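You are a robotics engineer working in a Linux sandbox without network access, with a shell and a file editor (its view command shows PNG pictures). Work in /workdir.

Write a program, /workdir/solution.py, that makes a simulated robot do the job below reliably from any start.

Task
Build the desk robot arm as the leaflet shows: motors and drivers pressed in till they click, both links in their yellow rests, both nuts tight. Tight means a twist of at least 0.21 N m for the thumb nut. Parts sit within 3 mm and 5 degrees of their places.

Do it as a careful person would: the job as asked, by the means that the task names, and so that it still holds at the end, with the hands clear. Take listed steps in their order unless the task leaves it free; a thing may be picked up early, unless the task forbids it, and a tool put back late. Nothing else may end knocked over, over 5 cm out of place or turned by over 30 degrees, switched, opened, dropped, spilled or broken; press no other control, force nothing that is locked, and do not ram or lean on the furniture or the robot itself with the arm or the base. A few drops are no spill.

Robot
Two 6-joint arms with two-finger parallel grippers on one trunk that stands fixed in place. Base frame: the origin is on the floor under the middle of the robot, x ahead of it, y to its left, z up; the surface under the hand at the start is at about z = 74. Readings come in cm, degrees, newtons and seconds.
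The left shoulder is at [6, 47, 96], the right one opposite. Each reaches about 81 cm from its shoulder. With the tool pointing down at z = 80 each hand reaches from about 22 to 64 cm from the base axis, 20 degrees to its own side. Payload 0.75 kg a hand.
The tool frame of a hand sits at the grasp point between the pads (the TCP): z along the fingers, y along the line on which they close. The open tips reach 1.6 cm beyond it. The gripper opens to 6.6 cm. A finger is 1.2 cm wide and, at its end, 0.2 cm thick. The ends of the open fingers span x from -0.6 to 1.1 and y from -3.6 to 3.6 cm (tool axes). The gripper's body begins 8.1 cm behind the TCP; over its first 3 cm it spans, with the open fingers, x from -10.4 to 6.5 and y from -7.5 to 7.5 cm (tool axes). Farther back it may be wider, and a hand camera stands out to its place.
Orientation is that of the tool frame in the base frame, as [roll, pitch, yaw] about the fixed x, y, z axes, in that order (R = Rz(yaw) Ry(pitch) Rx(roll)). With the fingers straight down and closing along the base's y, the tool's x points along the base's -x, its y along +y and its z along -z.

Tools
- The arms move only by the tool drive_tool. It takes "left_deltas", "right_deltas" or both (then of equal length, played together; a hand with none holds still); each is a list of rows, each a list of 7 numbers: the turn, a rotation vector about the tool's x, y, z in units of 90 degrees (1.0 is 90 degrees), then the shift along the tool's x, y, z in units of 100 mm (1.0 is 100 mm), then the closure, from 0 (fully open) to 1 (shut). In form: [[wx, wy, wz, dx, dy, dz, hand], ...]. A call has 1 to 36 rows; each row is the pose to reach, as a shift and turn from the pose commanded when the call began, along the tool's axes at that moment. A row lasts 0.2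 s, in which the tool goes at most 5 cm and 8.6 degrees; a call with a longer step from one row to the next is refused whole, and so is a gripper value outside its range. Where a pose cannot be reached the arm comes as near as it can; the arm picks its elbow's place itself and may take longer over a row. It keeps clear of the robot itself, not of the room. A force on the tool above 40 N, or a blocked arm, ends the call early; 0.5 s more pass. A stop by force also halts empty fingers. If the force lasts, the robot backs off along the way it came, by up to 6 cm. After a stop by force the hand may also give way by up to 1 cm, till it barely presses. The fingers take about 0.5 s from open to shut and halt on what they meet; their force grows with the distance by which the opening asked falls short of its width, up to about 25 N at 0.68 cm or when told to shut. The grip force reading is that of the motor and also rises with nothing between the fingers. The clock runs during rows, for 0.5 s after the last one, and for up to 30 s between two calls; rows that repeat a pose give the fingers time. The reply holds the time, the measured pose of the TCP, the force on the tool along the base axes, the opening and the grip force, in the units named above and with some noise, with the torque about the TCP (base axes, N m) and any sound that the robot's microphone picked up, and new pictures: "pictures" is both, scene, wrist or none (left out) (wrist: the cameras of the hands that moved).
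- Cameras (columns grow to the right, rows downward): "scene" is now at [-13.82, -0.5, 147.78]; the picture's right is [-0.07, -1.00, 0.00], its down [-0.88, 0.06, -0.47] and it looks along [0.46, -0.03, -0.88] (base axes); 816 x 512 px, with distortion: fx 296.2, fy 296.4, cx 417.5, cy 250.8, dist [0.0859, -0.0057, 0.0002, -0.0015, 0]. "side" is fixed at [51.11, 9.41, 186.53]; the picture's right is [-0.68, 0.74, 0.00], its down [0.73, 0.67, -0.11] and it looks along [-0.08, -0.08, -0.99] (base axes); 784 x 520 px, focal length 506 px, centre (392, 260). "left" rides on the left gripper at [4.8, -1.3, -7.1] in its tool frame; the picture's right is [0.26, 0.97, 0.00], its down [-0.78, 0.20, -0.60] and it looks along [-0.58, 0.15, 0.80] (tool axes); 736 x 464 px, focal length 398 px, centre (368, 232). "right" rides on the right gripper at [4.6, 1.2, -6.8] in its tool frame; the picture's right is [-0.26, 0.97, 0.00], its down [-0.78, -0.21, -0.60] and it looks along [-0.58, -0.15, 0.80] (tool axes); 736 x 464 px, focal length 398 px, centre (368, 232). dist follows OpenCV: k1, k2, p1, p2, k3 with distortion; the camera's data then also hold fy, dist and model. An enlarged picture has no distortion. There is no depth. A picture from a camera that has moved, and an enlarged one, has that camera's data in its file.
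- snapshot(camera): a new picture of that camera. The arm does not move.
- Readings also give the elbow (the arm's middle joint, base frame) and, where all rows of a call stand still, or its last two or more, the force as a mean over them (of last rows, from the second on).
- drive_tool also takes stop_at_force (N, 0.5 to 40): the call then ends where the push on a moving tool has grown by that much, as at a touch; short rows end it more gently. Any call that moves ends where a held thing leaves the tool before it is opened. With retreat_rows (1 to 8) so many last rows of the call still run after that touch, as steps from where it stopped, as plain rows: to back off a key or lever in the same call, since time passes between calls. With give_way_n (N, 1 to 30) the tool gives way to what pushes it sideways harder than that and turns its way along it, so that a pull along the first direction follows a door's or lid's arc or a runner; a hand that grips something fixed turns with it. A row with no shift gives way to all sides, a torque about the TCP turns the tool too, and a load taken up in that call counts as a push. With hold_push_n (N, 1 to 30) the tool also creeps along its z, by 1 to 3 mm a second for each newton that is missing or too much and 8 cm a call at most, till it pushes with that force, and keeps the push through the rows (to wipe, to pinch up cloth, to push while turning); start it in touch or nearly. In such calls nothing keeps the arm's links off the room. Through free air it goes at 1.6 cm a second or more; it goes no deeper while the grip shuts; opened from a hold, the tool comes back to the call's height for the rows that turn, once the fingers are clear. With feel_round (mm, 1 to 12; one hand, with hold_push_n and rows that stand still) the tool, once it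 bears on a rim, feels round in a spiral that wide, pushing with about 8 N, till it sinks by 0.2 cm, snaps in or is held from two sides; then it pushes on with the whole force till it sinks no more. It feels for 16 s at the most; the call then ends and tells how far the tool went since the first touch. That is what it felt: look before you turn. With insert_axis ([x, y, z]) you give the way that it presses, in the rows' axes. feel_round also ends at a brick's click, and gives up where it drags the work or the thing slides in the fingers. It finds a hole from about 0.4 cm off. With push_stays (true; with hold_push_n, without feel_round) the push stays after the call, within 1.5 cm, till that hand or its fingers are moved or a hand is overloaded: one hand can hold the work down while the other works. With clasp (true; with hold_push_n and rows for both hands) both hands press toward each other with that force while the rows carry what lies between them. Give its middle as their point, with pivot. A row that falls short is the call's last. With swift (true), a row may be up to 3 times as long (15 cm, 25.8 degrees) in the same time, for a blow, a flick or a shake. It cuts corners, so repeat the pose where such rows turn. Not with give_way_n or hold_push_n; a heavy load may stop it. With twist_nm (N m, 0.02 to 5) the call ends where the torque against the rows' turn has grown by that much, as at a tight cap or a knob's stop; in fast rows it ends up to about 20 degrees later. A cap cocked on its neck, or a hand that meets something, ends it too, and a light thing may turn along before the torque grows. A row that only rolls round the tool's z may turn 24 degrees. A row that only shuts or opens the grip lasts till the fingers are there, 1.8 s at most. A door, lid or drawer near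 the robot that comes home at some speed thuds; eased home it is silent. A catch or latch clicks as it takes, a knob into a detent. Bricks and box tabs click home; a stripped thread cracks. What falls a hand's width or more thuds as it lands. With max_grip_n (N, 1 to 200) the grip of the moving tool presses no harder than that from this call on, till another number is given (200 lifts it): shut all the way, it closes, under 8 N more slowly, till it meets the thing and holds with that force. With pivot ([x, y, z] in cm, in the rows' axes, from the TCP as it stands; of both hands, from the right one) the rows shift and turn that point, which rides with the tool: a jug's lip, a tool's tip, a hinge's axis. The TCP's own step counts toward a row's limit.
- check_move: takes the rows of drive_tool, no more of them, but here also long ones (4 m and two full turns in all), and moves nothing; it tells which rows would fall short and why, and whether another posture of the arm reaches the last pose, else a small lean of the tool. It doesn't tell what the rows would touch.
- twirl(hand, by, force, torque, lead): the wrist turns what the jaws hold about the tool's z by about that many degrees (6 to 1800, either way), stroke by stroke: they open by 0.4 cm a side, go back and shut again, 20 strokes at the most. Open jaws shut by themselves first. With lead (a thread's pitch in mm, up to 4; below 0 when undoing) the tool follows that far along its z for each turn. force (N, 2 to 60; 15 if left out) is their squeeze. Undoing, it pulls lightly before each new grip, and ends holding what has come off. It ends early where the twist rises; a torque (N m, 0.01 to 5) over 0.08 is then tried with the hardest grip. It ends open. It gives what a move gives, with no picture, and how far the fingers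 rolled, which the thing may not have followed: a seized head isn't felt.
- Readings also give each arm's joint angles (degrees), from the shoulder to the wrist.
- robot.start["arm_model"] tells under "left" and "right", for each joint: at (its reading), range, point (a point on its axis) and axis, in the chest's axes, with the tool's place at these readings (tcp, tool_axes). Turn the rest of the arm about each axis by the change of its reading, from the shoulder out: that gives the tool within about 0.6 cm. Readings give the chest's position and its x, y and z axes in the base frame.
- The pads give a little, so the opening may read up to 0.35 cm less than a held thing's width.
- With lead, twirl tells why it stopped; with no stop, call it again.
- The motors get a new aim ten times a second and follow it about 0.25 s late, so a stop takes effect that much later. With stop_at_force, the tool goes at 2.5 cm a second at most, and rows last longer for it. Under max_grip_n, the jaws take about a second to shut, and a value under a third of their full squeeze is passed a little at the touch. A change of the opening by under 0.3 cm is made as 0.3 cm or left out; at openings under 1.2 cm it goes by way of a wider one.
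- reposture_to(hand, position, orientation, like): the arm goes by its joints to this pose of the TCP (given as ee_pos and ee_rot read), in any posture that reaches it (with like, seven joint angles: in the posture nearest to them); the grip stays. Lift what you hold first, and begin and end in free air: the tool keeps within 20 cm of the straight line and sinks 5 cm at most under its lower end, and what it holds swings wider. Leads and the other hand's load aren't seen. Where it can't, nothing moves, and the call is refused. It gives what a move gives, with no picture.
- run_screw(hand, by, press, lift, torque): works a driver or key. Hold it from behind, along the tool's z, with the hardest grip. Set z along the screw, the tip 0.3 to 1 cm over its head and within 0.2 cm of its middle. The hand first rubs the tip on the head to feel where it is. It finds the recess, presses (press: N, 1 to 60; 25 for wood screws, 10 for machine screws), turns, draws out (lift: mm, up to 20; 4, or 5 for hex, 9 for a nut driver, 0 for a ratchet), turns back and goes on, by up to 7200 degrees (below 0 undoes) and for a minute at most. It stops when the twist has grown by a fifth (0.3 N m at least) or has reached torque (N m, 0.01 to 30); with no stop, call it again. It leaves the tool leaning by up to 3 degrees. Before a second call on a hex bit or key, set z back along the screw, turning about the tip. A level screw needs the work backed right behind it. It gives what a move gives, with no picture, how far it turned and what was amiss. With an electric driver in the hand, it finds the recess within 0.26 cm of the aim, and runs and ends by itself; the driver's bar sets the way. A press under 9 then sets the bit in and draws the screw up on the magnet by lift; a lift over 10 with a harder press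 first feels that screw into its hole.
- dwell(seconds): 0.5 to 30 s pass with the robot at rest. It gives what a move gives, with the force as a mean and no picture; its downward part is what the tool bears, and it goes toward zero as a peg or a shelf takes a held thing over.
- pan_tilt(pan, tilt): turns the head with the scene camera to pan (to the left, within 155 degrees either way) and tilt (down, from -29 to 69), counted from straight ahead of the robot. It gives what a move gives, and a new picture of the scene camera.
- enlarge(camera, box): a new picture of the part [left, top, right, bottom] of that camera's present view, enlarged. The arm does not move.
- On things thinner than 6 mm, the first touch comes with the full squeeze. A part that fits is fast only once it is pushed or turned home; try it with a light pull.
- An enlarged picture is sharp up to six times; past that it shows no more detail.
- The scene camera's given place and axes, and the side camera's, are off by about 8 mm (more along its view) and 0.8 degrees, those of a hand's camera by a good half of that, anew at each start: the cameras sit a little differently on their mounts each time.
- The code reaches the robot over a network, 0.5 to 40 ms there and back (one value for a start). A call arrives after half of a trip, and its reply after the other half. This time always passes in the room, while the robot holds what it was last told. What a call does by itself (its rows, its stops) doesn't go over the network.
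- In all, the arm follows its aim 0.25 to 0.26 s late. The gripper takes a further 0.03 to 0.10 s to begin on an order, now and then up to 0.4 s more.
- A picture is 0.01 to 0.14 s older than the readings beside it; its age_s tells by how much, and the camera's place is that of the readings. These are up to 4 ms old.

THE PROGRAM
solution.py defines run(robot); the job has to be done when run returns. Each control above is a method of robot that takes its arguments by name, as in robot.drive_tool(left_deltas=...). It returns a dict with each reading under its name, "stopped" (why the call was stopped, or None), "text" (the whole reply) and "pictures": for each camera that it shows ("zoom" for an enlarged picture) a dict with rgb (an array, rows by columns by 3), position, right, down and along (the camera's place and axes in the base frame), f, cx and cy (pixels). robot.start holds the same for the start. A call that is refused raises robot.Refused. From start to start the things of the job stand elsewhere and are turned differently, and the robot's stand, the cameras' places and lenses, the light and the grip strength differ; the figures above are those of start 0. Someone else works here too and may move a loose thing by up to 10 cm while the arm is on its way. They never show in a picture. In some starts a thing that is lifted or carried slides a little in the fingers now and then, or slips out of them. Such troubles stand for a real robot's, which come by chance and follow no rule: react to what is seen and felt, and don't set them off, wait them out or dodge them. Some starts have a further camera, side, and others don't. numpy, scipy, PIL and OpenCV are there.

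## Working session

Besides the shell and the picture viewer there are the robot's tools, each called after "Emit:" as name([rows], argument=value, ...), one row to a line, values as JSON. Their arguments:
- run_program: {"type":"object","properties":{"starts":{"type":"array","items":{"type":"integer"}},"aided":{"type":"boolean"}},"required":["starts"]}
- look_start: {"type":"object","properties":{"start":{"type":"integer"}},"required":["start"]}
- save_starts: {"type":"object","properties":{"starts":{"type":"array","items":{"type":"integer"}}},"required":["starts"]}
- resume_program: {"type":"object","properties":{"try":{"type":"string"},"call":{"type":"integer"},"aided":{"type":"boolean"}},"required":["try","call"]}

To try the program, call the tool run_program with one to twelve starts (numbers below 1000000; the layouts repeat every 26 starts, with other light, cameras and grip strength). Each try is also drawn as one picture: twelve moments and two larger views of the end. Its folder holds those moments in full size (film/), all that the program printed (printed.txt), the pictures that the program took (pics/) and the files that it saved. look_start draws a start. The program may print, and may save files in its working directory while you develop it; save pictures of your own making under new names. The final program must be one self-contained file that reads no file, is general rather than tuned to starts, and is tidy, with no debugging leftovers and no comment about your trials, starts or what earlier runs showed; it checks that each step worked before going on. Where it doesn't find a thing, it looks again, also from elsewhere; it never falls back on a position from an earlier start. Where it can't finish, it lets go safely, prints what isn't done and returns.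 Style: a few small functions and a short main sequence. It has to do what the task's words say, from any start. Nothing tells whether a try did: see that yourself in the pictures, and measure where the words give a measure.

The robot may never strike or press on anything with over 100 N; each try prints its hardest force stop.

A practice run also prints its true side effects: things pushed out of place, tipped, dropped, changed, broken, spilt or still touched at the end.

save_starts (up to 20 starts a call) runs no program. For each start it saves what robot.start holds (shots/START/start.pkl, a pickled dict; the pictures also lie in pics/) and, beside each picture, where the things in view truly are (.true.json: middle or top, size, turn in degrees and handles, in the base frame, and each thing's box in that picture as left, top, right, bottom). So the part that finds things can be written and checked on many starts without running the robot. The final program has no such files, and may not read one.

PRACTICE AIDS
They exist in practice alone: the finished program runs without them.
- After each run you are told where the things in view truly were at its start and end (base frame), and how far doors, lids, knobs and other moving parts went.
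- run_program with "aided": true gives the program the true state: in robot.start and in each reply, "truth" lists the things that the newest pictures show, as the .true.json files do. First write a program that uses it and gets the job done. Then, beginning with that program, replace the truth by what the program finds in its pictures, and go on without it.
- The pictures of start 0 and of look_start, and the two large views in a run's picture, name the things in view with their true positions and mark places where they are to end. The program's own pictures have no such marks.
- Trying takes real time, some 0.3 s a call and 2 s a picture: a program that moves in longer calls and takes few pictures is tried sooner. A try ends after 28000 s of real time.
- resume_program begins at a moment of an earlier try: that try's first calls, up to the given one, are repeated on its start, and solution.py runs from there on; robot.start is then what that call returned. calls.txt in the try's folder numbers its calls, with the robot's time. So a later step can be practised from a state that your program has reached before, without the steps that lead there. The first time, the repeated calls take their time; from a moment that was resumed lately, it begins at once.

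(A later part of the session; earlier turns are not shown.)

```bash
cd /workdir; cat solution.py | sed -n 1,420p
```

```text
from collections import namedtuple
from contextlib import suppress
from functools import cache
from itertools import product

import cv2
import numpy as np
from scipy.optimize import least_squares
from scipy.spatial import ConvexHull
from scipy.spatial.transform import Rotation

RAD = np.pi / 180
Y, UP = np.eye(3)[1:]
DOWN = np.diag([-1.0, 1.0, -1.0])
TABLE = 74.0


def turn(axis, degrees):
    return cv2.Rodrigues(np.asarray(axis, float) * degrees * RAD)[0]


def pose(place=(0, 0, 0), yaw=0.0, axes=None):
    T = np.eye(4)
    T[:3, :3] = turn(UP, yaw) if axes is None else axes
    T[:3, 3] = place
    return T


def inv(T):
    return pose(-T[:3, :3].T @ T[:3, 3], axes=T[:3, :3].T)


def apply(T, points):
    return np.asarray(points, float) @ T[:3, :3].T + T[:3, 3]


def twist(v):
    """The pose for a shift v[:3] (cm) and a rotation vector v[3:] (radians)."""
    return pose(v[:3], axes=cv2.Rodrigues(np.array(v[3:], float))[0])


def untwist(T):
    return np.r_[T[:3, 3], Rotation.from_matrix(T[:3, :3]).as_rotvec()]


def unit(v):
    v = np.asarray(v, float)
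    return v / np.maximum(np.linalg.norm(v, axis=-1, keepdims=True), 1e-9)


def wrap(angle, period=360.0):
    return (angle + period / 2) % period - period / 2


def yaw_of(T):
    return np.degrees(np.arctan2(T[1, 0], T[0, 0]))


def lean_of(T):
    return np.degrees(np.arccos(np.clip(T[2, 2], -1, 1)))


def level(T, height=TABLE):
    return pose((*T[:2, 3], height), yaw_of(T))


def ring(r, z, n=24, at=(0, 0), start=0.0):
    a = np.radians(start + np.arange(n) * 360 / n)
    return np.c_[at[0] + r * np.cos(a), at[1] + r * np.sin(a), np.full(n, z)]


def rect(x, y, z, at=(0, 0)):
    return np.array([[at[0] + i * x / 2, at[1] + j * y / 2, z] for i, j in ((1, 1), (-1, 1), (-1, -1), (1, -1))])


# ---------------------------------------------------------------- fitting shapes to pictures

class Shape:
    """Edges to look for in a picture, and the convex lumps that hide them and take up room."""

    def __init__(self):
        self.edges = np.zeros((0, 7))
        self.lumps = []
        self.faces = []

    def add(self, points, tangents, radius=0.0):
        self.edges = np.r_[self.edges, np.c_[points, tangents, np.broadcast_to(radius, len(points))]]

    def line(self, a, b, n, radius=0.0):
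        """A straight edge or, with a radius, one outline of a rod about that line."""
        a, b = np.array(a, float), np.array(b, float)
        along = (np.arange(n)[:, None] + 0.8) / (n + 0.6)
        self.add(a + along * (b - a), np.tile(unit(b - a), (n, 1)), radius)

    def loop(self, corners, step, radius=0.0):
        for a, b in zip(corners, np.roll(corners, -1, 0)):
            self.line(a, b, int(np.ceil(np.linalg.norm(b - a) / step)), radius)

    def circle(self, r, z, n, at=(0, 0)):
        self.add(ring(r, z, n, at), ring(1, 0, n, start=90))

    def sides(self, r, low, high, n, at=(0, 0)):
        self.line((*at, low), (*at, high), n, r)
        self.line((*at, high), (*at, low), n, r)

    def lump(self, *corners):
        corners = np.vstack(corners)
        self.lumps.append(corners)
        self.faces.append(np.unique(ConvexHull(corners).equations.round(5), axis=0))

    def drum(self, r, low, high, at=(0, 0), top=None):
        self.lump(ring(r, low, 24, at), ring(top or r, high, 24, at))

    def join(self, other, T, edges=True):
        if edges:
            self.add(apply(T, other.edges[:, :3]), other.edges[:, 3:6] @ T[:3, :3].T, other.edges[:, 6])
        self.lumps += [apply(T, lump) for lump in other.lumps]
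        self.faces += [faces @ inv(T) for faces in other.faces]
        return self

    def hides(self, eye, points, slack=0.03):
        hidden = np.zeros(len(points), bool)
        for faces in self.faces:
            near = faces[:, :3] @ eye + faces[:, 3] + slack
            far = points @ faces[:, :3].T + faces[:, 3] + slack
            cut = near / (near - far + 1e-12)
            enter = np.where((near > 0) & (far <= 0), cut, 0).max(1)
            leave = np.where((near <= 0) & (far > 0), cut, 1).min(1)
            hidden |= (enter < leave) & ~((near > 0) & (far > 0)).any(1)
        return hidden


def sample(image, pixels):
    grid = (pixels.reshape(len(pixels), -1, 2) - 0.5).astype(np.float32)
    values = [cv2.remap(image, rows, None, cv2.INTER_LINEAR, borderMode=cv2.BORDER_REPLICATE)
              for rows in np.array_split(grid, len(grid) // 30000 + 1)]
    return np.concatenate(values).reshape(*pixels.shape[:-1], -1)


def camera_pose(picture):
    axes = np.array([picture["right"], picture["down"], picture["along"]], float).T
    return pose(picture["position"], axes=Rotation.from_matrix(axes).as_matrix())


class View:
    """A picture with the pose of its camera and a mask of the pixels that are not to be used."""

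    def __init__(self, picture, camera):
        self.rgb = np.asarray(picture["rgb"], np.float32)
        self.rgb = self.rgb * np.float32(140 / max(np.percentile(self.rgb[::4, ::4], 75), 20))
        self.smooth = cv2.GaussianBlur(self.rgb, (0, 0), 0.7)
        self.focal = float(picture["f"])
        self.centre = np.array([picture["cx"], picture["cy"]], float)
        self.camera = camera
        self.mask = np.zeros(self.rgb.shape[:2], np.uint8)
        self.fields = {}

    def project(self, points):
        local = apply(inv(self.camera), points)
        return self.centre + self.focal * local[..., :2] / np.maximum(local[..., 2:], 0.3)

    def lowered(self, T):
        """The pose on the table that looks like T from here."""
        ray = self.camera[:3, 2]
        return level(pose(ray * (TABLE - T[2, 3]) / ray[2]) @ T)

    def cover(self, shape, T, margin=4):
        for lump in shape.lumps:
            hull = cv2.convexHull(self.project(apply(T, lump)).round().astype(np.int32))
            cv2.fillConvexPoly(self.mask, hull, 1)
            cv2.polylines(self.mask, [hull], True, 1, 2 * margin)

    def shows(self, pixels):
        size = np.array(self.mask.shape[::-1])
        column, row = np.moveaxis(np.clip(pixels, 0, size - 1).astype(int), -1, 0)
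        return ((pixels > 3) & (pixels < size - 3)).all(-1) & (self.mask[row, column] == 0)

    def outline(self, shape, T):
        """The edge points that should show: in the shape's frame, as pixels, and their normals there."""
        eye = apply(inv(T), self.camera[:3, 3])
        points, tangents, radius = np.split(shape.edges, [3, 6], 1)
        sight = np.cross(np.cross(tangents, points - eye), tangents)
        sine = np.clip(radius / np.linalg.norm(sight, axis=1, keepdims=True), -1, 1)
        points = points + radius * (np.sqrt(1 - sine ** 2) * np.cross(unit(sight), tangents) - sine * unit(sight))
        pixels = self.project(apply(T, points))
        keep = self.shows(pixels)
        keep[keep] = ~shape.hides(eye, points[keep])
        points, pixels = points[keep], pixels[keep]
        along = unit(self.project(apply(T, points + 1e-3 * tangents[keep])) - pixels)
        return points, pixels, along[:, ::-1] * [-1, 1]

    def field(self, blur):
        """How strongly, and in which direction, an edge runs near each pixel."""
        if blur not in self.fields:
            image = cv2.GaussianBlur(self.rgb, (0, 0), 1.0)
            x, y = cv2.Sobel(image, -1, 1, 0) / 8, cv2.Sobel(image, -1, 0, 1) / 8
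            field = np.dstack([(x * x - y * y).mean(2), 2 * (x * y).mean(2)])
            field /= (x * x + y * y).mean(2)[..., None] + 16
            self.fields[blur] = cv2.GaussianBlur(field * (self.mask == 0)[..., None], (0, 0), blur)
        return self.fields[blur]

    def nearest_edges(self, pixels, normals, reach):
        """How far along each normal the likeliest edge lies, and whether there is one."""
        steps = np.arange(-reach - 1, reach + 1.01, 0.5)
        across = (normals[:, ::-1] * [1, -1])[:, None, None] * np.array([[-1.2], [0], [1.2]])
        profile = sample(self.smooth, (pixels[:, None] + steps[:, None] * normals[:, None])[:, :, None] + across).mean(2)
        slope = np.linalg.norm(profile[:, 2:] - profile[:, :-2], axis=2) / np.sqrt(3)
        before, peak, after, steps = slope[:, :-2], slope[:, 1:-1], slope[:, 2:], steps[2:-2]
        score = ((peak > before) & (peak >= after) & (peak > 2.5)) * np.sqrt(peak) * np.exp(-1.4 * (steps / reach) ** 2)
        best = np.arange(len(pixels)), score.argmax(1)
        bend = np.minimum(before[best] - 2 * peak[best] + after[best], -1e-6)
        return steps[best[1]] + 0.25 * (before[best] - after[best]) / bend, score[best] > 0


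def slide(view, shape, T, reach, blur=1.5, step=2):
    """The score and pose after the shift across the picture that lays the shape best on its edges."""
    points, pixels, normals = view.outline(shape, T)
    if len(points) < 12:
        return 0.0, T
    steps = np.arange(-(reach // step), reach // step + 1) * step
    shifts = np.stack(np.meshgrid(steps, steps), -1).reshape(-1, 2)
    doubled = np.c_[normals[:, 0] ** 2 - normals[:, 1] ** 2, 2 * normals[:, 0] * normals[:, 1]]
    scores = np.einsum("psk,pk->s", sample(view.field(blur), pixels[:, None] + shifts), doubled) / (len(points) + 12)
    depth = apply(inv(view.camera) @ T, points)[:, 2].mean()
    return scores.max(), pose(view.camera[:3, :2] @ shifts[scores.argmax()] * depth / view.focal) @ T


Fit = namedtuple("Fit", "pose share count information")


def refine(views, shape, T, spread, prior=None, reaches=(8, 6, 4, 3, 2, 2)):
    """Fit the pose to the edges. It may differ from prior by about spread (cm and degrees, own axes)."""
    prior = T if prior is None else prior
    stiffness = np.diag(1 / (np.array(spread) * [1, 1, 1, RAD, RAD, RAD]) ** 2)
    for reach in reaches:
        rows, misses, count = [np.zeros((0, 6))], [np.zeros(0)], 0
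        for view in views:
            points, pixels, normals = view.outline(shape, T)
            if len(points):
                offsets, found = view.nearest_edges(pixels, normals, reach)
                seen = inv(view.camera) @ T
                local = apply(seen, points)
                pull = np.c_[normals, -(normals * local[:, :2]).sum(1) / local[:, 2]] * view.focal / local[:, 2:] @ seen[:3, :3]
                rows.append(np.c_[pull, np.cross(points, pull)][found])
                misses.append(offsets[found])
                count += len(points)
        rows, misses = np.vstack(rows), np.concatenate(misses)
        step, drift = np.zeros(6), untwist(inv(prior) @ T)
        for _ in range(6):
            weighted = rows.T / (1 + (4 * (misses - rows @ step) / reach) ** 2) ** 1.5
            step = np.linalg.solve(weighted @ rows + stiffness, weighted @ misses - stiffness @ drift)
        T = T @ twist(step)
    return Fit(T, (abs(misses - rows @ step) < 1).sum() / max(count, 50), count, weighted @ rows + stiffness)


# ---------------------------------------------------------------- the kit and the hand (cm)

def socket(x, y, low, high, wall):
    shape = Shape()
    for a, b in zip(rect(x, y, low), np.roll(rect(x, y, low), 1, 0)):
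        outer = np.array([a, b])
        inner = outer - np.sign(outer) * [wall, wall, 0]
        shape.lump(outer, inner, outer + UP * (high - low), inner + UP * (high - low - 0.25))
    shape.loop(rect(x, y, high), 0.4)
    return shape


def rest(height):
    shape = Shape()
    shape.loop(rect(1.2, 4.39, -0.545), 0.45)
    shape.lump(rect(1.2, 4.39, -0.545), rect(1.2, 4.39, 0))
    shape.lump(rect(1.0, 1.2, 1.5 - height), rect(1.0, 1.2, -0.545))
    for i in (-1, 1):
        shape.line((0.6 * i, -1.85, 0), (0.6 * i, 1.85, 0), 8)
        shape.line((-0.6, 2.195 * i, 0.86), (0.6, 2.195 * i, 0.86), 3)
        shape.lump(rect(1.2, 0.35, 0, (0, 2.02 * i)), rect(1.2, 0.15, 0.86, (0, 2.12 * i)))
        for j in (-1, 1):
            shape.line((0.6 * j, 2.195 * i, -0.545), (0.6 * j, 2.195 * i, 0.86), 3)
    return shape


def base_shape():
    shape, post, cup = Shape(), (-8.49, -3.0), (11.36, -2.5)
    shape.loop(rect(28.79, 12.79, 0.877), 0.7, 0.605)
    shape.lump(rect(30, 14, 0.1), rect(30, 14, 1.12), rect(29.27, 13.27, 1.48))
    shape.loop(rect(9.51, 3.96, 1.56, (1.38, -4.6)), 0.45)
    shape.circle(1.835, 3.92, 40, post)
    shape.circle(1.865, 1.48, 30, post)
    shape.sides(1.865, 1.48, 3.92, 6, post)
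    shape.drum(1.835, 1.48, 3.92, post)
    shape.sides(0.49, 3.92, 8.08, 10, post)
    shape.drum(0.49, 3.92, 8.08, post)
    shape.drum(0.38, 8.08, 9.3, post)
    shape.circle(0.3, 9.4, 12, post)
    shape.join(socket(3.5, 3.5, 1.48, 1.98, 0.27), pose((-12.11, -3.0, 0)))
    shape.loop(rect(2.96, 2.96, 1.73, (-12.11, -3.0)), 0.4)
    for x in (-1.21, 3.97):
        shape.join(socket(2.28, 2.87, 1.56, 2.23, 0.3), pose((x, -4.6, 0)))
        shape.loop(rect(2.28, 2.87, 1.56, (x, -4.6)), 0.45)
        shape.loop(rect(1.68, 2.27, 1.56, (x, -4.6)), 0.45)
    for r, z in ((1.75, 1.83), (1.75, 1.48), (1.33, 1.48)):
        shape.circle(r, z, 24, cup)
    outer, inner = ring(1.75, 1.48, 12, cup), ring(1.33, 1.48, 12, cup)
    for i in range(12):
        wall = np.array([outer[i], outer[i - 1], inner[i], inner[i - 1]])
        shape.lump(wall, wall + 0.35 * UP)
    shape.join(rest(4.85), pose((0.88, 2.29, 4.85), 30))
    return shape.join(rest(8.38), pose((8.37, -0.88, 8.38), -30))


def fingers(opening):
    """The two fingers in the tool frame."""
    shape = Shape()
    sections = ((1.62, 0.795, -0.205, 0, 0.165), (-2.5, 1.625, -1.695, 0.415, 1.985),
                (-3.4, 2.6, -2.1, 0.5, 2.45), (-6, 2.9, -3, 0.7, 2.7))
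    for side in (1, -1):
        tip, middle, knee, root = (np.array([[x, side * (opening / 2 + y), z] for x, y in
                                             ((front, inner), (back, inner), (back, outer), (front, outer))])
                                   for z, front, back, inner, outer in sections)
        shape.line(tip[0], tip[1], 8)
        shape.line(tip[0], tip[3], 2)
        shape.line(tip[1], middle[1], 16)
        shape.line(tip[3], middle[3], 16)
        shape.lump(tip, middle)
        shape.lump(middle, knee, root)
    return shape


def turned(circles, drums):
    """A round part from its rims (radius, height) and its drums (radius, from, to; a cone with a top radius)."""
    shape = Shape()
    for r, z in circles:
        shape.circle(r, z, int(14 + 16 * r))
    for r, low, high, *top in drums:
        shape.drum(r, low, high, (0, 0), *top)
        if not top:
            shape.sides(r, low, high, int(2 + 3 * (high - low)))
    return shape


def gear(teeth, root, tip, hub, top, bore):
    shape = turned([(hub - 0.05, top), (bore, top), (hub, 0.8), (bore, 0)], [(hub, 0.8, top)])
    shape.drum(tip, 0, 0.8)
    for k in range(teeth):
        left, right = (apply(pose(yaw=k * 360 / teeth), np.c_[np.linspace(root, tip, 3), side * np.array([0.165, 0.145, 0.06]), [0.8] * 3])
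                       for side in (-1, 1))
        for a, b, c in (left, right):
            shape.line(a, b, 1)
            shape.line(b, c, 1)
            shape.line(c, c - 0.8 * UP, 1)
            shape.line(a - 0.8 * UP, b - 0.8 * UP, 1)
        shape.line(left[2] - 0.8 * UP, right[2] - 0.8 * UP, 1)
    return shape


def motor(top):
    shape = turned([(1.1, top + 0.22), (0.17, top + 1.7)], [(0.25, top + 0.3, top + 1.6)])
    shape.drum(1.05, top, top + 0.22)
    shape.lump(rect(2.72, 2.72, 0.05), rect(2.72, 2.72, top - 0.05))
    for side, z in ((2.7, top - 0.06), (2.77, top - 0.51), (2.73, 0.55), (2.79, 0.11)):
        shape.loop(rect(side, side, z), 0.4)
    for x, y, _ in rect(2.32, 2.32, 0):
        shape.sides(0.23, 0.7, top - 0.7, 4, (x, y))
    return shape


def driver():
    shape = Shape()
    for x, y, low, high in ((1.6, 2.2, 0.02, 0.85), (1.8, 2.4, 0.85, 0.95), (1.4, 1.79, 0.95, 2.38)):
        shape.lump(rect(x, y, low), rect(x, y, high))
    shape.loop(rect(1.59, 2.2, 0.02), 0.25)
    shape.loop(rect(1.83, 2.43, 0.91), 0.2)
    for x in np.arange(-2, 3) * 0.313:
        shape.loop(rect(0.155, 1.786, 2.38, (x, 0)), 0.45)
        for corner in rect(0.155, 1.786, 1.34, (x, 0)):
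            shape.line(corner, corner + UP, 1)
    return shape


def link(length):
    """A link with its hexagon at the origin and its other end on the x axis."""
    shape, arc = Shape(), ring(1, 0, 28, start=90)[:15]
    for z in (0.01, 1.36):
        for side, x in ((1, 0), (-1, length)):
            shape.add(side * 1.78 * arc + (x, 0, z), np.cross(UP, arc))
            shape.line((0, side * 1.78, z), (length, side * 1.78, z), 26)
    shape.lump(*(side * 1.78 * arc + (x, 0, z) for side, x in ((1, 0), (-1, length)) for z in (0, 1.36)))
    shape.loop(ring(1.13, 2.1, 6), 0.3)
    shape.loop(ring(1.13, 1.38, 6), 0.4)
    shape.lump(ring(1.13, 2.1, 6), ring(1.13, 1.38, 6))
    shape.circle(0.52, 2.1, 18)
    return shape


def upper_link():
    post = turned([(1.5, 2.75), (1.59, 1.4), (0.3, 8.0)], [(1.59, 1.4, 2.72), (0.49, 2.75, 6.7), (0.39, 6.8, 7.9)])
    shape = link(12).join(post, pose((12, 0, 0)))
    shape.loop(rect(2.97, 2.97, 1.66, (8.39, 0)), 0.4)
    return shape.join(socket(3.44, 3.44, 1.4, 1.88, 0.25), pose((8.39, 0, 0)))


def forearm():
    shape = link(11)
    shape.circle(0.84, 1.4, 26, (11, 0))
    return shape


def block():
    shape = Shape()
    shape.loop(rect(5, 5, 3.1), 0.5)
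    shape.loop(rect(5, 5, 0), 0.5)
    shape.lump(rect(5, 5, 0), rect(5, 5, 3.1))
    for corner in rect(5, 5, 0):
        shape.line(corner, corner + 3.1 * UP, 5)
    return shape


def slab(x, y, z):
    shape = Shape()
    shape.lump(rect(x, y, 0), rect(x, y, z))
```

```bash
cd /workdir; sed -n 420,800p solution.py
```

```text
    shape.lump(rect(x, y, 0), rect(x, y, z))
    return shape


def leaflet():
    """The leaflet, leaning back from the middle of its foot."""
    shape, slope = Shape(), pose(axes=turn(Y, -60))
    shape.loop(apply(slope, rect(30, 42.3, 0.2, (15, 0))), 0.6)
    shape.lump(apply(slope, rect(7, 42.3, 0, (3.5, 0))), apply(slope, rect(7, 42.3, 0.3, (3.5, 0))))
    for x in np.arange(8.5, 30, 3):
        shape.lump(apply(slope, rect(3, 42.2, 0, (x, 0))), apply(slope, rect(3, 42.2, 0.3, (x, 0))))
    return shape


def hand_body():
    """Points all through the boxes that make up the hand behind its fingers."""
    boxes = ((-3.5, 3.5, 8, -7.7, -13), (-4.5, 4.5, 5, -13, -24), (2.8, 7.2, 3.2, -6, -12.5), (-10.9, -2.9, 4, -8.1, -17.5))
    return np.vstack([np.mgrid[back:front:6j, -side:side:(1.3 * side + 1) * 1j, near:far:4j].reshape(3, -1).T
                      for back, front, side, near, far in boxes])


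# Hue, saturation and brightness, from and to, in a picture in which the table is a grey of brightness 1.
WHITE, DARK = [((-30, 0, 1.14), (330, 0.28, 9))], [((-30, 0, 0), (330, 0.35, 0.68))]
RED, ORANGE, WOOD, BRASS, GREEN, BLUE, PURPLE = ([((low, 0.35, 0.15), (high, 1, 9))] for low, high in
                                                 ((-15, 11), (11, 28), (20, 35), (32, 55), (110, 175), (200, 240), (255, 300)))

# period: the turn after which a thing looks the same. A grip's frame lies between the fingertips, which close along its y.
LEANS = (0, 8, -8, 16, -16, 22, -24, 28, -32, 34, 40, 46, 51)
Kind = namedtuple("Kind", "name shape colours period grips leans fall", defaults=((), LEANS, None))
Grip = namedtuple("Grip", "frame width risk swing", defaults=(0,))


def across(width, height, x=0.0, yaws=(0,), risk=0):
    """Grips on a thing. One with a risk costs that much more, and will do for moving the thing but not for putting it in."""
    return [Grip(pose((x, 0, height), yaw), width, risk) for yaw in yaws]


BASE = Kind("base", base_shape(), DARK, 360)
LEAFLET = Kind("leaflet", leaflet(), WHITE + DARK, 70)
BLOCK = Kind("block", block(), WOOD, 90, across(5, 2.3, -1.7), (24, 30, 36, 42, 48))
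UPPER_LINK = Kind("upper link", upper_link(), ORANGE, 360,
                  across(3.56, 0.35, 1.2, (0, 180)) + across(3.56, 0.35, 4.6, (0, 180), 2)
                  + across(3.18, 1.7, 12, range(0, 360, 30), 2))
FOREARM = Kind("forearm link", forearm(), WHITE, 360,
               across(3.56, 0.35, 1.5, (0, 180)) + across(3.56, 0.35, 8, (0, 180), 2)
               + across(1.96, 1.55, 0, (60, 120, 240, 300), 25))
LARGE_GEAR = Kind("large gear", gear(24, 2.15, 2.6, 1.39, 1.8, 0.58), WHITE, 15, across(2.78, 1.0))
SMALL_GEAR = Kind("small gear", gear(12, 0.95, 1.4, 0.69, 1.7, 0.28), BLUE, 30, across(1.38, 1.0))
TALL_MOTOR = Kind("tall motor", motor(4.6), DARK, 90, across(2.8, 2.6) + across(3.8, 2.6, 0, (45,), 2))
SHORT_MOTOR = Kind("short motor", motor(3.2), DARK, 90, across(2.8, 1.6) + across(3.8, 1.6, 0, (45,), 2))
DRIVER = Kind("driver", driver(), PURPLE, 180, across(1.8, 1.25) + across(1.4, 1.25, 0, (90,))
              + across(2.2, 1.25, 0, (38, -38), 2))
BEARING = Kind("bearing", turned([(1.24, 0.9), (0.78, 0.9), (0.54, 0.86), (1.48, 0.84), (1.48, 0.06)],
                                 [(1.48, 0.05, 0.88)]), DARK, 15, across(2.96, 0.3))
CUP = Kind("cup", turned([(1.29, 0.03), (0.89, 1.3), (0.88, 2.29), (0.54, 2.4)],
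                         [(1.28, 0, 0.85, 0.7), (0.89, 1.3, 2.38)]), GREEN, 15, across(1.75, 1.55))
BUSH = Kind("bush", turned([(0.47, 0), (0.77, 0.04), (1.18, 1.43), (1.14, 2.38), (0.47, 2.4)],
                           [(0.79, 0, 1.43), (1.18, 1.43, 2.38)]), RED, 15, across(2.36, 1.7))
NUT = Kind("nut", turned([(0.48, 0), (0.77, 0), (0.8, 0.53), (1.41, 0.55), (1.32, 1.6), (0.51, 1.6)],
                         [(0.8, 0, 0.5), (1.41, 0.55, 1.55)]), BRASS, 15, across(2.8, 0.75, -0.3))
KNOB = turned([(0.98, 10.11), (0.98, 11.59)], [(0.98, 10.11, 11.55)])
ROD = Kind("rod", turned([(0.4, 0.1)], [(0.4, 0.1, 10.11)]).join(KNOB, pose()), DARK, 15, across(1.92, 10.5), (0, -8, -16))
HANDLES = ((Kind("pedestal", None, None, 15, across(3.7, 2.1, 0.2), range(20, 65, 4)), pose((-8.49, -3, 0))),
           (Kind("rest", None, None, 180, across(4.4, 6.9) + across(1.2, 6.9, 0, (90,)), range(20, 70, 4)), pose((8.37, -0.88, 0), -30)))

# A part that has fallen over by an angle. It is stood up by quarter turns about the point that lies this far (middle) up its axis.
Fall = namedtuple("Fall", "kind angle middle yaw")
SWINGS = {90: -40, -90: 50}  # the hand's turn for this, and the lean with which it begins


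def resting(fall):
    """The pose of the fallen part on the table, with its top toward x and its middle over the origin."""
    T = pose(axes=turn(Y, fall.angle) @ turn(UP, fall.yaw)) @ pose(-fall.middle * UP)
    return pose(-UP * apply(T, np.vstack(fall.kind.shape.lumps))[:, 2].min()) @ T


def grip_height(fall):
    return max(apply(resting(fall), fall.middle * UP)[2] - 0.55, 0.5)


def fallen(kind, angle, width, middle, yaw=0):
    """A fallen part as a kind of its own."""
    fall = Fall(kind, angle, middle, yaw)
    grips = [Grip(pose(UP * grip_height(fall), facing), width, 2, swing) for facing, swing in ((0, 0), (180, 0), (0, 90), (180, -90))]
    return Kind(kind.name, Shape().join(kind.shape, resting(fall)), kind.colours, kind.period if angle == 180 else 360, grips, LEANS, fall)


FALLEN = (fallen(NUT, 90, 2.8, 1.05), fallen(NUT, 180, 2.8, 1.05), fallen(BUSH, 90, 2.36, 1.9), fallen(BUSH, 180, 2.36, 1.9),
          fallen(SMALL_GEAR, 90, 2.75, 0.4), fallen(SMALL_GEAR, 128, 2.75, 0.4), fallen(SMALL_GEAR, 180, 2.75, 0.4),
          fallen(LARGE_GEAR, 180, 5.15, 0.4), fallen(CUP, 100, 1.75, 1.8), fallen(BEARING, 90, 2.96, 0.45),
          fallen(DRIVER, 96, 1.8, 1.7), fallen(DRIVER, 98, 1.4, 1.7, 90), fallen(DRIVER, 180, 2.2, 0.45),
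          fallen(TALL_MOTOR, 90, 2.8, 3.0), fallen(SHORT_MOTOR, 90, 2.8, 2.0), fallen(ROD, 87, 1.92, 10.8))

# A seat lies on the base or on the part of an earlier step. Its part meets it this high (entry) above its place.
Step = namedtuple("Step", "kind parent seat entry")
STEPS = {
    "cup": Step(CUP, "base", pose((11.36, -2.5, 1.5)), 0.4),
    "first driver": Step(DRIVER, "base", pose((-1.21, -4.6, 1.56)), 0.7),
    "second driver": Step(DRIVER, "base", pose((3.97, -4.6, 1.56)), 0.7),
    "shoulder bearing": Step(BEARING, "base", pose((-8.49, -3, 3.92)), 5.5),
    "tall motor": Step(TALL_MOTOR, "base", pose((-12.11, -3, 1.5)), 0.5),
    "upper link": Step(UPPER_LINK, "base", pose((-8.49, -3, 4.83), 30), 4.6),
    "shoulder small gear": Step(SMALL_GEAR, "tall motor", pose((0, 0, 4.8), 15), 1.5),
    "shoulder large gear": Step(LARGE_GEAR, "upper link", pose((0, 0, 1.4)), 3.2),
    "shoulder nut": Step(NUT, "upper link", pose((0, 0, 3.2)), 1.3),
    "elbow bearing": Step(BEARING, "upper link", pose((12, 0, 2.73)), 5.3),
    "short motor": Step(SHORT_MOTOR, "upper link", pose((8.39, 0, 1.4)), 0.5),
    "forearm link": Step(FOREARM, "upper link", pose((12, 0, 3.6), -60), 4.4),
    "elbow small gear": Step(SMALL_GEAR, "short motor", pose((0, 0, 3.4), 15), 1.5),
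    "elbow large gear": Step(LARGE_GEAR, "forearm link", pose((0, 0, 1.4)), 3.0),
    "elbow nut": Step(NUT, "forearm link", pose((0, 0, 3.2)), 1.1),
    "bush": Step(BUSH, "forearm link", pose((11, 0, 0)), 1.4),
    "rod": Step(ROD, "bush", pose((0, 0, -6)), 8.25),
}


# ---------------------------------------------------------------- the arms

class Mishap(Exception):
    """Something went wrong that a new look and another try may mend."""


class Arm:
    """One arm. Its poses are true ones: the readings, corrected by the offsets that calibrate() finds."""

    PLAY = np.array([0.15, 1.1, 0.35, 0.12, 0.2, 0.13])  # degrees by which friction holds each joint back
    STIFFNESS = np.array([165, 175, 420, 65, 105, 17])  # N m per radian

    def __init__(self, robot, side):
        self.robot, self.side = robot, side
        model = robot.start["arm_model"][side]
        shoulder, elbow, wrist, tcp = np.array([*(model["point"][i] for i in (1, 3, 5)), model["tcp"]])
        self.shoulder = shoulder + np.round(robot.start["chest position"], 1)
        self.upper, self.fore, self.hand = np.linalg.norm([elbow - shoulder, wrist - elbow, tcp - wrist], axis=1)
        bend = np.degrees(np.arccos((elbow - shoulder)[2] / self.upper)) - model["at"][1]
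        self.limits = np.array(model["range"])[[0, 1, 3, 4, 5, 6]] + np.array([[0, bend, -bend, 0, 0, 0]]).T
        self.offsets, self.slack, self.lead = np.zeros((3, 6))
        self.closure, self.load, self.clicked = 0.0, None, False
        self.read(robot.start)
        self.mount = self.seen_mount = self.find_mount(robot.start["pictures"][side])

    def forward(self, q):
        plane = turn(UP, q[0])
        fore = plane @ turn(Y, q[1] + q[2])
        axes = fore @ turn(UP, q[3]) @ turn(Y, q[4]) @ turn(UP, q[5])
        upper = plane @ turn(Y, q[1])[:, 2]
        return pose(self.shoulder + self.upper * upper + self.fore * fore[:, 2] + self.hand * axes[:, 2], axes=axes)

    def inverse(self, T):
        x, y, z = T[:3, 3] - self.hand * T[:3, 2] - self.shoulder
        cosine = (x * x + y * y + z * z - self.upper ** 2 - self.fore ** 2) / (2 * self.upper * self.fore)
        waist, elbow = np.arctan2(y, x), np.arccos(np.clip(cosine, -1, 1))
        lift = np.arctan2(np.hypot(x, y), z) - np.arctan2(self.fore * np.sin(elbow), self.upper + self.fore * np.cos(elbow))
        R = (turn(UP, waist / RAD) @ turn(Y, (lift + elbow) / RAD)).T @ T[:3, :3]
        return np.degrees([waist, lift, elbow, np.arctan2(R[1, 2], R[0, 2]), np.arccos(R[2, 2]), np.arctan2(R[2, 1], -R[2, 0])])

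    def leeway(self, T):
        """By how many degrees the joints stay clear of their ends and of a stretched elbow or wrist."""
        q = self.inverse(T) - self.offsets
        return min(*(self.limits[:, 1] - 2 - abs(q)), q[2] - 14, q[2] + self.offsets[2] - 14, q[4] - 12, 120 - abs(q[3]))

    def within_reach(self, T):
        wrist = T[:3, 3] - self.hand * T[:3, 2] - self.shoulder
        excess = np.linalg.norm(wrist) - 0.995 * (self.upper + self.fore)
        return pose(-unit(wrist * [1, 1, 0]) * 1.1 * max(excess, 0)) @ T

    def read(self, reply):
        self.reply = reply
        axes = Rotation.from_euler("xyz", reply[self.side + "_ee_rot"], degrees=True).as_matrix()
        self.joints = self.inverse(pose(reply[self.side + "_ee_pos"], axes=axes))
        self.opening = reply[self.side + "_opening"]
        self.clicked |= any(line.startswith("heard") and ("snap" in line or "click" in line) for line in reply["text"].splitlines())

    @property
    def tool(self):
        return self.forward(self.joints + self.offsets)

    def rows(self, path):
        """The rows for these poses. Each joint is led by the lag that its friction gives it."""
        aims, before = [self.forward(self.joints + self.lead)], self.joints + self.lead - self.slack
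        for T in path:
            q = self.inverse(T) - self.offsets
            self.slack = np.clip(self.slack + (q - before) * self.PLAY / 0.04, -self.PLAY, self.PLAY)
            aims += self.line(aims[-1], self.forward(q + self.slack), 4.1)
            before = q
        return [self.row(aim) for aim in aims[1:]], before + self.slack

    def row(self, aim):
        step = untwist(inv(self.forward(self.joints + self.lead)) @ aim)
        return [*map(float, step[3:] / (90 * RAD)), *map(float, step[:3] / 10), self.closure]

    def drive(self, rows, aim, touching=False, pictures="none", **options):
        """Run the rows and note how far the command now leads the joints; in touch, that is what presses."""
        before = self.joints
        self.read(self.robot.drive_tool(**{self.side + "_deltas": rows}, pictures=pictures, **options))
        self.lead = aim - self.joints
        if self.reply["stopped"]:
            self.slack, self.lead = np.zeros((2, 6))
        elif not touching:
            sliding = self.slack / self.PLAY * (self.joints - before) > 0.2
            self.slack = self.lead = np.where(sliding, self.slack, np.clip(self.lead, -self.PLAY, self.PLAY))
        if self.load and self.opening < self.load.grip.width - 0.7:
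            raise Mishap(f"the {self.load.kind.name} slipped out of the fingers")
        if self.reply["stopped"] and not touching:
            raise Mishap(self.reply["stopped"])

    def line(self, a, b, pace):
        shift, spin = b[:3, 3] - a[:3, 3], Rotation.from_matrix(a[:3, :3].T @ b[:3, :3]).as_rotvec(degrees=True)
        n = int(max(np.linalg.norm(shift) / pace, np.linalg.norm(spin) / (2 * pace))) + 1
        return [pose(a[:3, 3] + shift * i / n, axes=a[:3, :3] @ turn(spin, i / n)) for i in range(1, n + 1)]

    def sweep(self, a, b, pace):
        """Poses from a to b along which the wrist goes straight and the hand turns as its joints allow."""
        p, q = self.inverse(a), self.inverse(b)
        wrists = [T[:3, 3] - self.hand * T[:3, 2] for T in (a, b)]
        leans = [Rotation.from_matrix((turn(UP, j[0]) @ DOWN).T @ T[:3, :3] @ turn(UP, -j[5])).as_rotvec() for T, j in ((a, p), (b, q))]
        for n in range(1, 200):
            path = []
            for k in np.arange(n + 1) / n:
                wrist = wrists[0] + k * (wrists[1] - wrists[0])
                waist = np.degrees(np.arctan2(*(wrist - self.shoulder)[1::-1]))
                axes = turn(UP, waist) @ DOWN @ turn(leans[0] + k * (leans[1] - leans[0]), 1 / RAD) @ turn(UP, p[5] + k * (q[5] - p[5]))
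                path.append(pose(wrist + self.hand * axes[:, 2], axes=axes))
            if all(len(self.line(u, v, pace)) == 1 for u, v in zip(path, path[1:])):
                return path[1:]

    def follow(self, path, **options):
        for first in range(0, len(path), 18):
            self.drive(*self.rows(path[first:first + 18]), **options)

    def move(self, goal, pace=2.0, **options):
        self.follow(self.line(self.forward(self.joints + self.lead - self.slack + self.offsets), goal, pace), **options)

    def miss(self, goal):
        error = untwist(inv(self.tool) @ goal)
        return np.linalg.norm(error[:3]) + 4 * np.linalg.norm(error[3:])

    def settle(self, goal, within=0.15):
        for _ in range(5):
            if self.miss(goal) < within:
                break
            self.move(goal, 0.7)

    def levers(self, point):
        """For a degree of each joint: how far a point that rides with the tool goes, and how far the tool turns."""
        about = pose(point)
        moved = [inv(about) @ self.forward(self.joints + self.offsets + step) @ inv(self.tool) @ about for step in np.eye(6) * 0.01]
        return np.array([untwist(T) for T in moved]) * 100 / [1, 1, 1, RAD, RAD, RAD]

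    def lead_through(self, leads, rest=0):
        aims = [self.forward(self.joints + lead) for lead in (self.lead, *leads)]
        rows = [self.row(T) for a, b in zip(aims, aims[1:]) for T in self.line(a, b, 1.5)]
        self.drive(rows + rows[-1:] * rest, self.joints + leads[-1], touching=True)

    def nudge(self, point, shift, spin):
        """Shift a point a little and spin the tool about the vertical. Waist and elbow, which stick most, keep still."""
        step = np.zeros(6)
        step[[1, 3, 4, 5]] = np.linalg.solve(self.levers(point)[np.ix_([1, 3, 4, 5], [0, 1, 2, 5])].T, [*shift, spin])
        self.lead_through([self.lead + step])

    def roll(self, degrees, **options):
        """Turn the last joint alone. Gives the twist that the hand then bears."""
        n = int(abs(degrees) / 20) + 1
        rows = [[0, 0, float(degrees * min(i, n) / n / 90), 0, 0, 0, self.closure] for i in range(1, n + 2)]
        self.drive(rows, self.joints + self.lead + np.eye(6)[5] * degrees, touching=True, **options)
        return self.reply[self.side + "_moment"][2]

    def press(self, force, sway=0.0, spin=0.0):
        """Lead each joint just so far that the fingertips bear straight down with this force, swaying and spinning to and fro first."""
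        levers, phases = self.levers(apply(self.tool, (0, 0, 1.6))), np.arange(24 * (sway > 0), -1, -1) * np.pi / 4
        forces = np.c_[sway * np.cos(phases) * (phases > 0), sway * np.sin(phases), np.full(len(phases), -force)]
        leads = forces @ levers[:, :3].T / (100 * RAD ** 2 * self.STIFFNESS)
        self.slack = np.zeros(6)
        self.lead_through(leads + np.outer(spin * np.sin(phases * 2 / 3), np.linalg.inv(levers)[5]), 1)

    def grip(self, opening, **options):
        self.closure = float(np.clip(1 - opening / 6.6, 0, 1))
        self.drive([[0, 0, 0, 0, 0, 0, self.closure]] * 2, self.joints + self.lead, touching=True, **options)

    def look(self):
        """A new view of the hand's camera, with the fingers masked."""
        self.drive([[0, 0, 0, 0, 0, 0, self.closure]], self.joints + self.lead, touching=True, pictures="wrist")
        view = View(self.reply["pictures"][self.side], self.tool @ self.mount)
        view.cover(fingers(self.opening), self.tool)
        return view

    def find_mount(self, picture):
        """The camera's true place on the hand, from where the fingers show."""
        shape, spread = fingers(self.opening), (0.5, 0.5, 0.5, 0.25, 0.25, 0.25)
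        dark = View(picture, np.eye(4))
        dark.rgb, dark.smooth = np.clip(dark.rgb, 40, 110), np.clip(dark.smooth, 40, 110)
        given = inv(camera_pose(picture)) @ self.tool
        T = max((slide(dark, shape, pose(unit(given[:3, 3]) * d) @ given, 90, 3, 3) for d in np.arange(-2.1, 2.2, 0.3)),
                key=lambda found: found[0])[1]
        T = refine([dark], shape, T, spread, given, (8, 6, 4)).pose
        return inv(refine([View(picture, np.eye(4))], shape, T, spread, given, (3, 2, 2)).pose)


# ---------------------------------------------------------------- calibration

Sighting = namedtuple("Sighting", "arm joints round fit")

# Views of the base from far and from near: the spot on its long axis, the hand's roll and lean, the camera's height.
FAR_VIEWS = ((0, 0, 0, 24), (0, -55, 0, 22), (0, 55, 0, 22), (0, 0, 22, 22), (0, 30, -12, 31), (0, -30, 10, 31))
NEAR_VIEWS = ((8, 0, 0, 20), (6, 80, 0, 20), (-2, 25, 8, 21), (0, -30, 0, 21), (6, -80, 0, 20))


def upright(place, yaw=0.0, lean=0.0):
    """A tool pose whose camera looks toward yaw, with the fingers leaning that way from straight down."""
    return pose(place, axes=turn(UP, yaw) @ turn(Y, -lean) @ DOWN)


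def bearing_to(arm, place):
    return np.degrees(np.arctan2(place[1] - arm.shoulder[1], place[0] - arm.shoulder[0]))


def viewpoint(arm, spot, roll, lean, height):
    """The tool's pose for a look at the spot, as nearly as the arm reaches."""
    goal = upright((0, 0, 0), bearing_to(arm, spot) + roll, lean)
    camera = goal @ arm.mount
    goal[:3, 3] = spot + camera[:3, 2] * height / camera[2, 2] - camera[:3, 3]
    for _ in range(25):
        goal[:2, 3] += unit(arm.shoulder[:2] - goal[:2, 3]) * (arm.leeway(goal) < 6)
    return goal


def fit_arms(arms, sightings, bases):
    """Find the joint offsets and camera mounts with which each round of sightings shows one base lying on the table."""
    places = np.array([[*T[:2, 3], yaw_of(T)] for T in bases])

    def unpack(x):
        return x[:24].reshape(2, 12), [pose((*place[:2], TABLE), place[2]) for place in x[24:].reshape(-1, 3)]

    def misses(x):
        owns, poses = unpack(x)
        errors = [(x[24:] - places.ravel()) / 10, (owns / np.repeat([3, 3, 0.03, 0.004], 3)).ravel()]
        for arm, joints, k, fit in sightings:
            own = owns[arms.index(arm)]
            seen = inv(arm.forward(joints + own[:6]) @ arm.seen_mount @ twist(own[6:])) @ poses[k]
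            doubt = 0.25 * np.linalg.inv(fit.information) + np.diag([0.03] * 3 + [0.0015] * 3) ** 2
            errors.append(np.linalg.solve(np.linalg.cholesky(doubt), untwist(inv(fit.pose) @ seen)))
        return np.concatenate(errors)

    guess = np.concatenate([np.r_[arm.offsets, untwist(inv(arm.seen_mount) @ arm.mount)] for arm in arms] + [places.ravel()])
    owns, poses = unpack(least_squares(misses, guess, loss="soft_l1", f_scale=2, x_scale="jac", max_nfev=30).x)
    for arm, own in zip(arms, owns):
        arm.offsets, arm.mount = own[:6], arm.seen_mount @ twist(own[6:])
    return poses


def sight_base(view, guess):
    starts = [slide(view, BASE.shape, pose(UP * lift) @ guess @ pose(yaw=yaw), 72, 2.5, 3)
              for yaw in (-8, -4, 0, 4, 8) for lift in (-1, 1)]
    starts = [T for _, T in sorted(starts, key=lambda found: -found[0])[:4]]
    fits = [refine([view], BASE.shape, T, (3, 3, 3, 6, 6, 6), reaches=(14, 10, 8, 6, 4, 3, 2, 2)) for T in starts]
    fits.append(refine([view], BASE.shape, view.lowered(slide(view, BASE.shape, guess, 40)[1]), (3, 3, 3, 6, 6, 6)))
    return max(fits, key=lambda fit: fit.share)


def calibrate(bench, views):
    """Look at the bare base with each hand, and so learn where the hands truly are and where it lies."""
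    bench.bases.append(bench.base)
    for arm in bench.arms:
        bench.clear_for(arm)
        for along, *attitude in views:
            spot = apply(bench.base, (along * np.sign(bench.base[1, 0] * arm.shoulder[1]), 0, 0))
            travel(arm, bench.terrain(), viewpoint(arm, spot, *attitude))
            view = arm.look()
            fit = sight_base(view, bench.base)
            if fit.share > 0.55 and fit.count > 150:
                bench.sightings.append(Sighting(arm, arm.joints, len(bench.bases) - 1, fit._replace(pose=inv(view.camera) @ fit.pose)))
                bench.bases = fit_arms(bench.arms, bench.sightings, bench.bases)
                bench.base = bench.bases[-1]
        if sum(sighting.arm is arm for sighting in bench.sightings) < 3:
            raise Mishap(f"the {arm.side} hand does not see the base")
    bench.survey(trusted=True)


# ---------------------------------------------------------------- finding things on the table

Thing = namedtuple("Thing", "kind pose")
```

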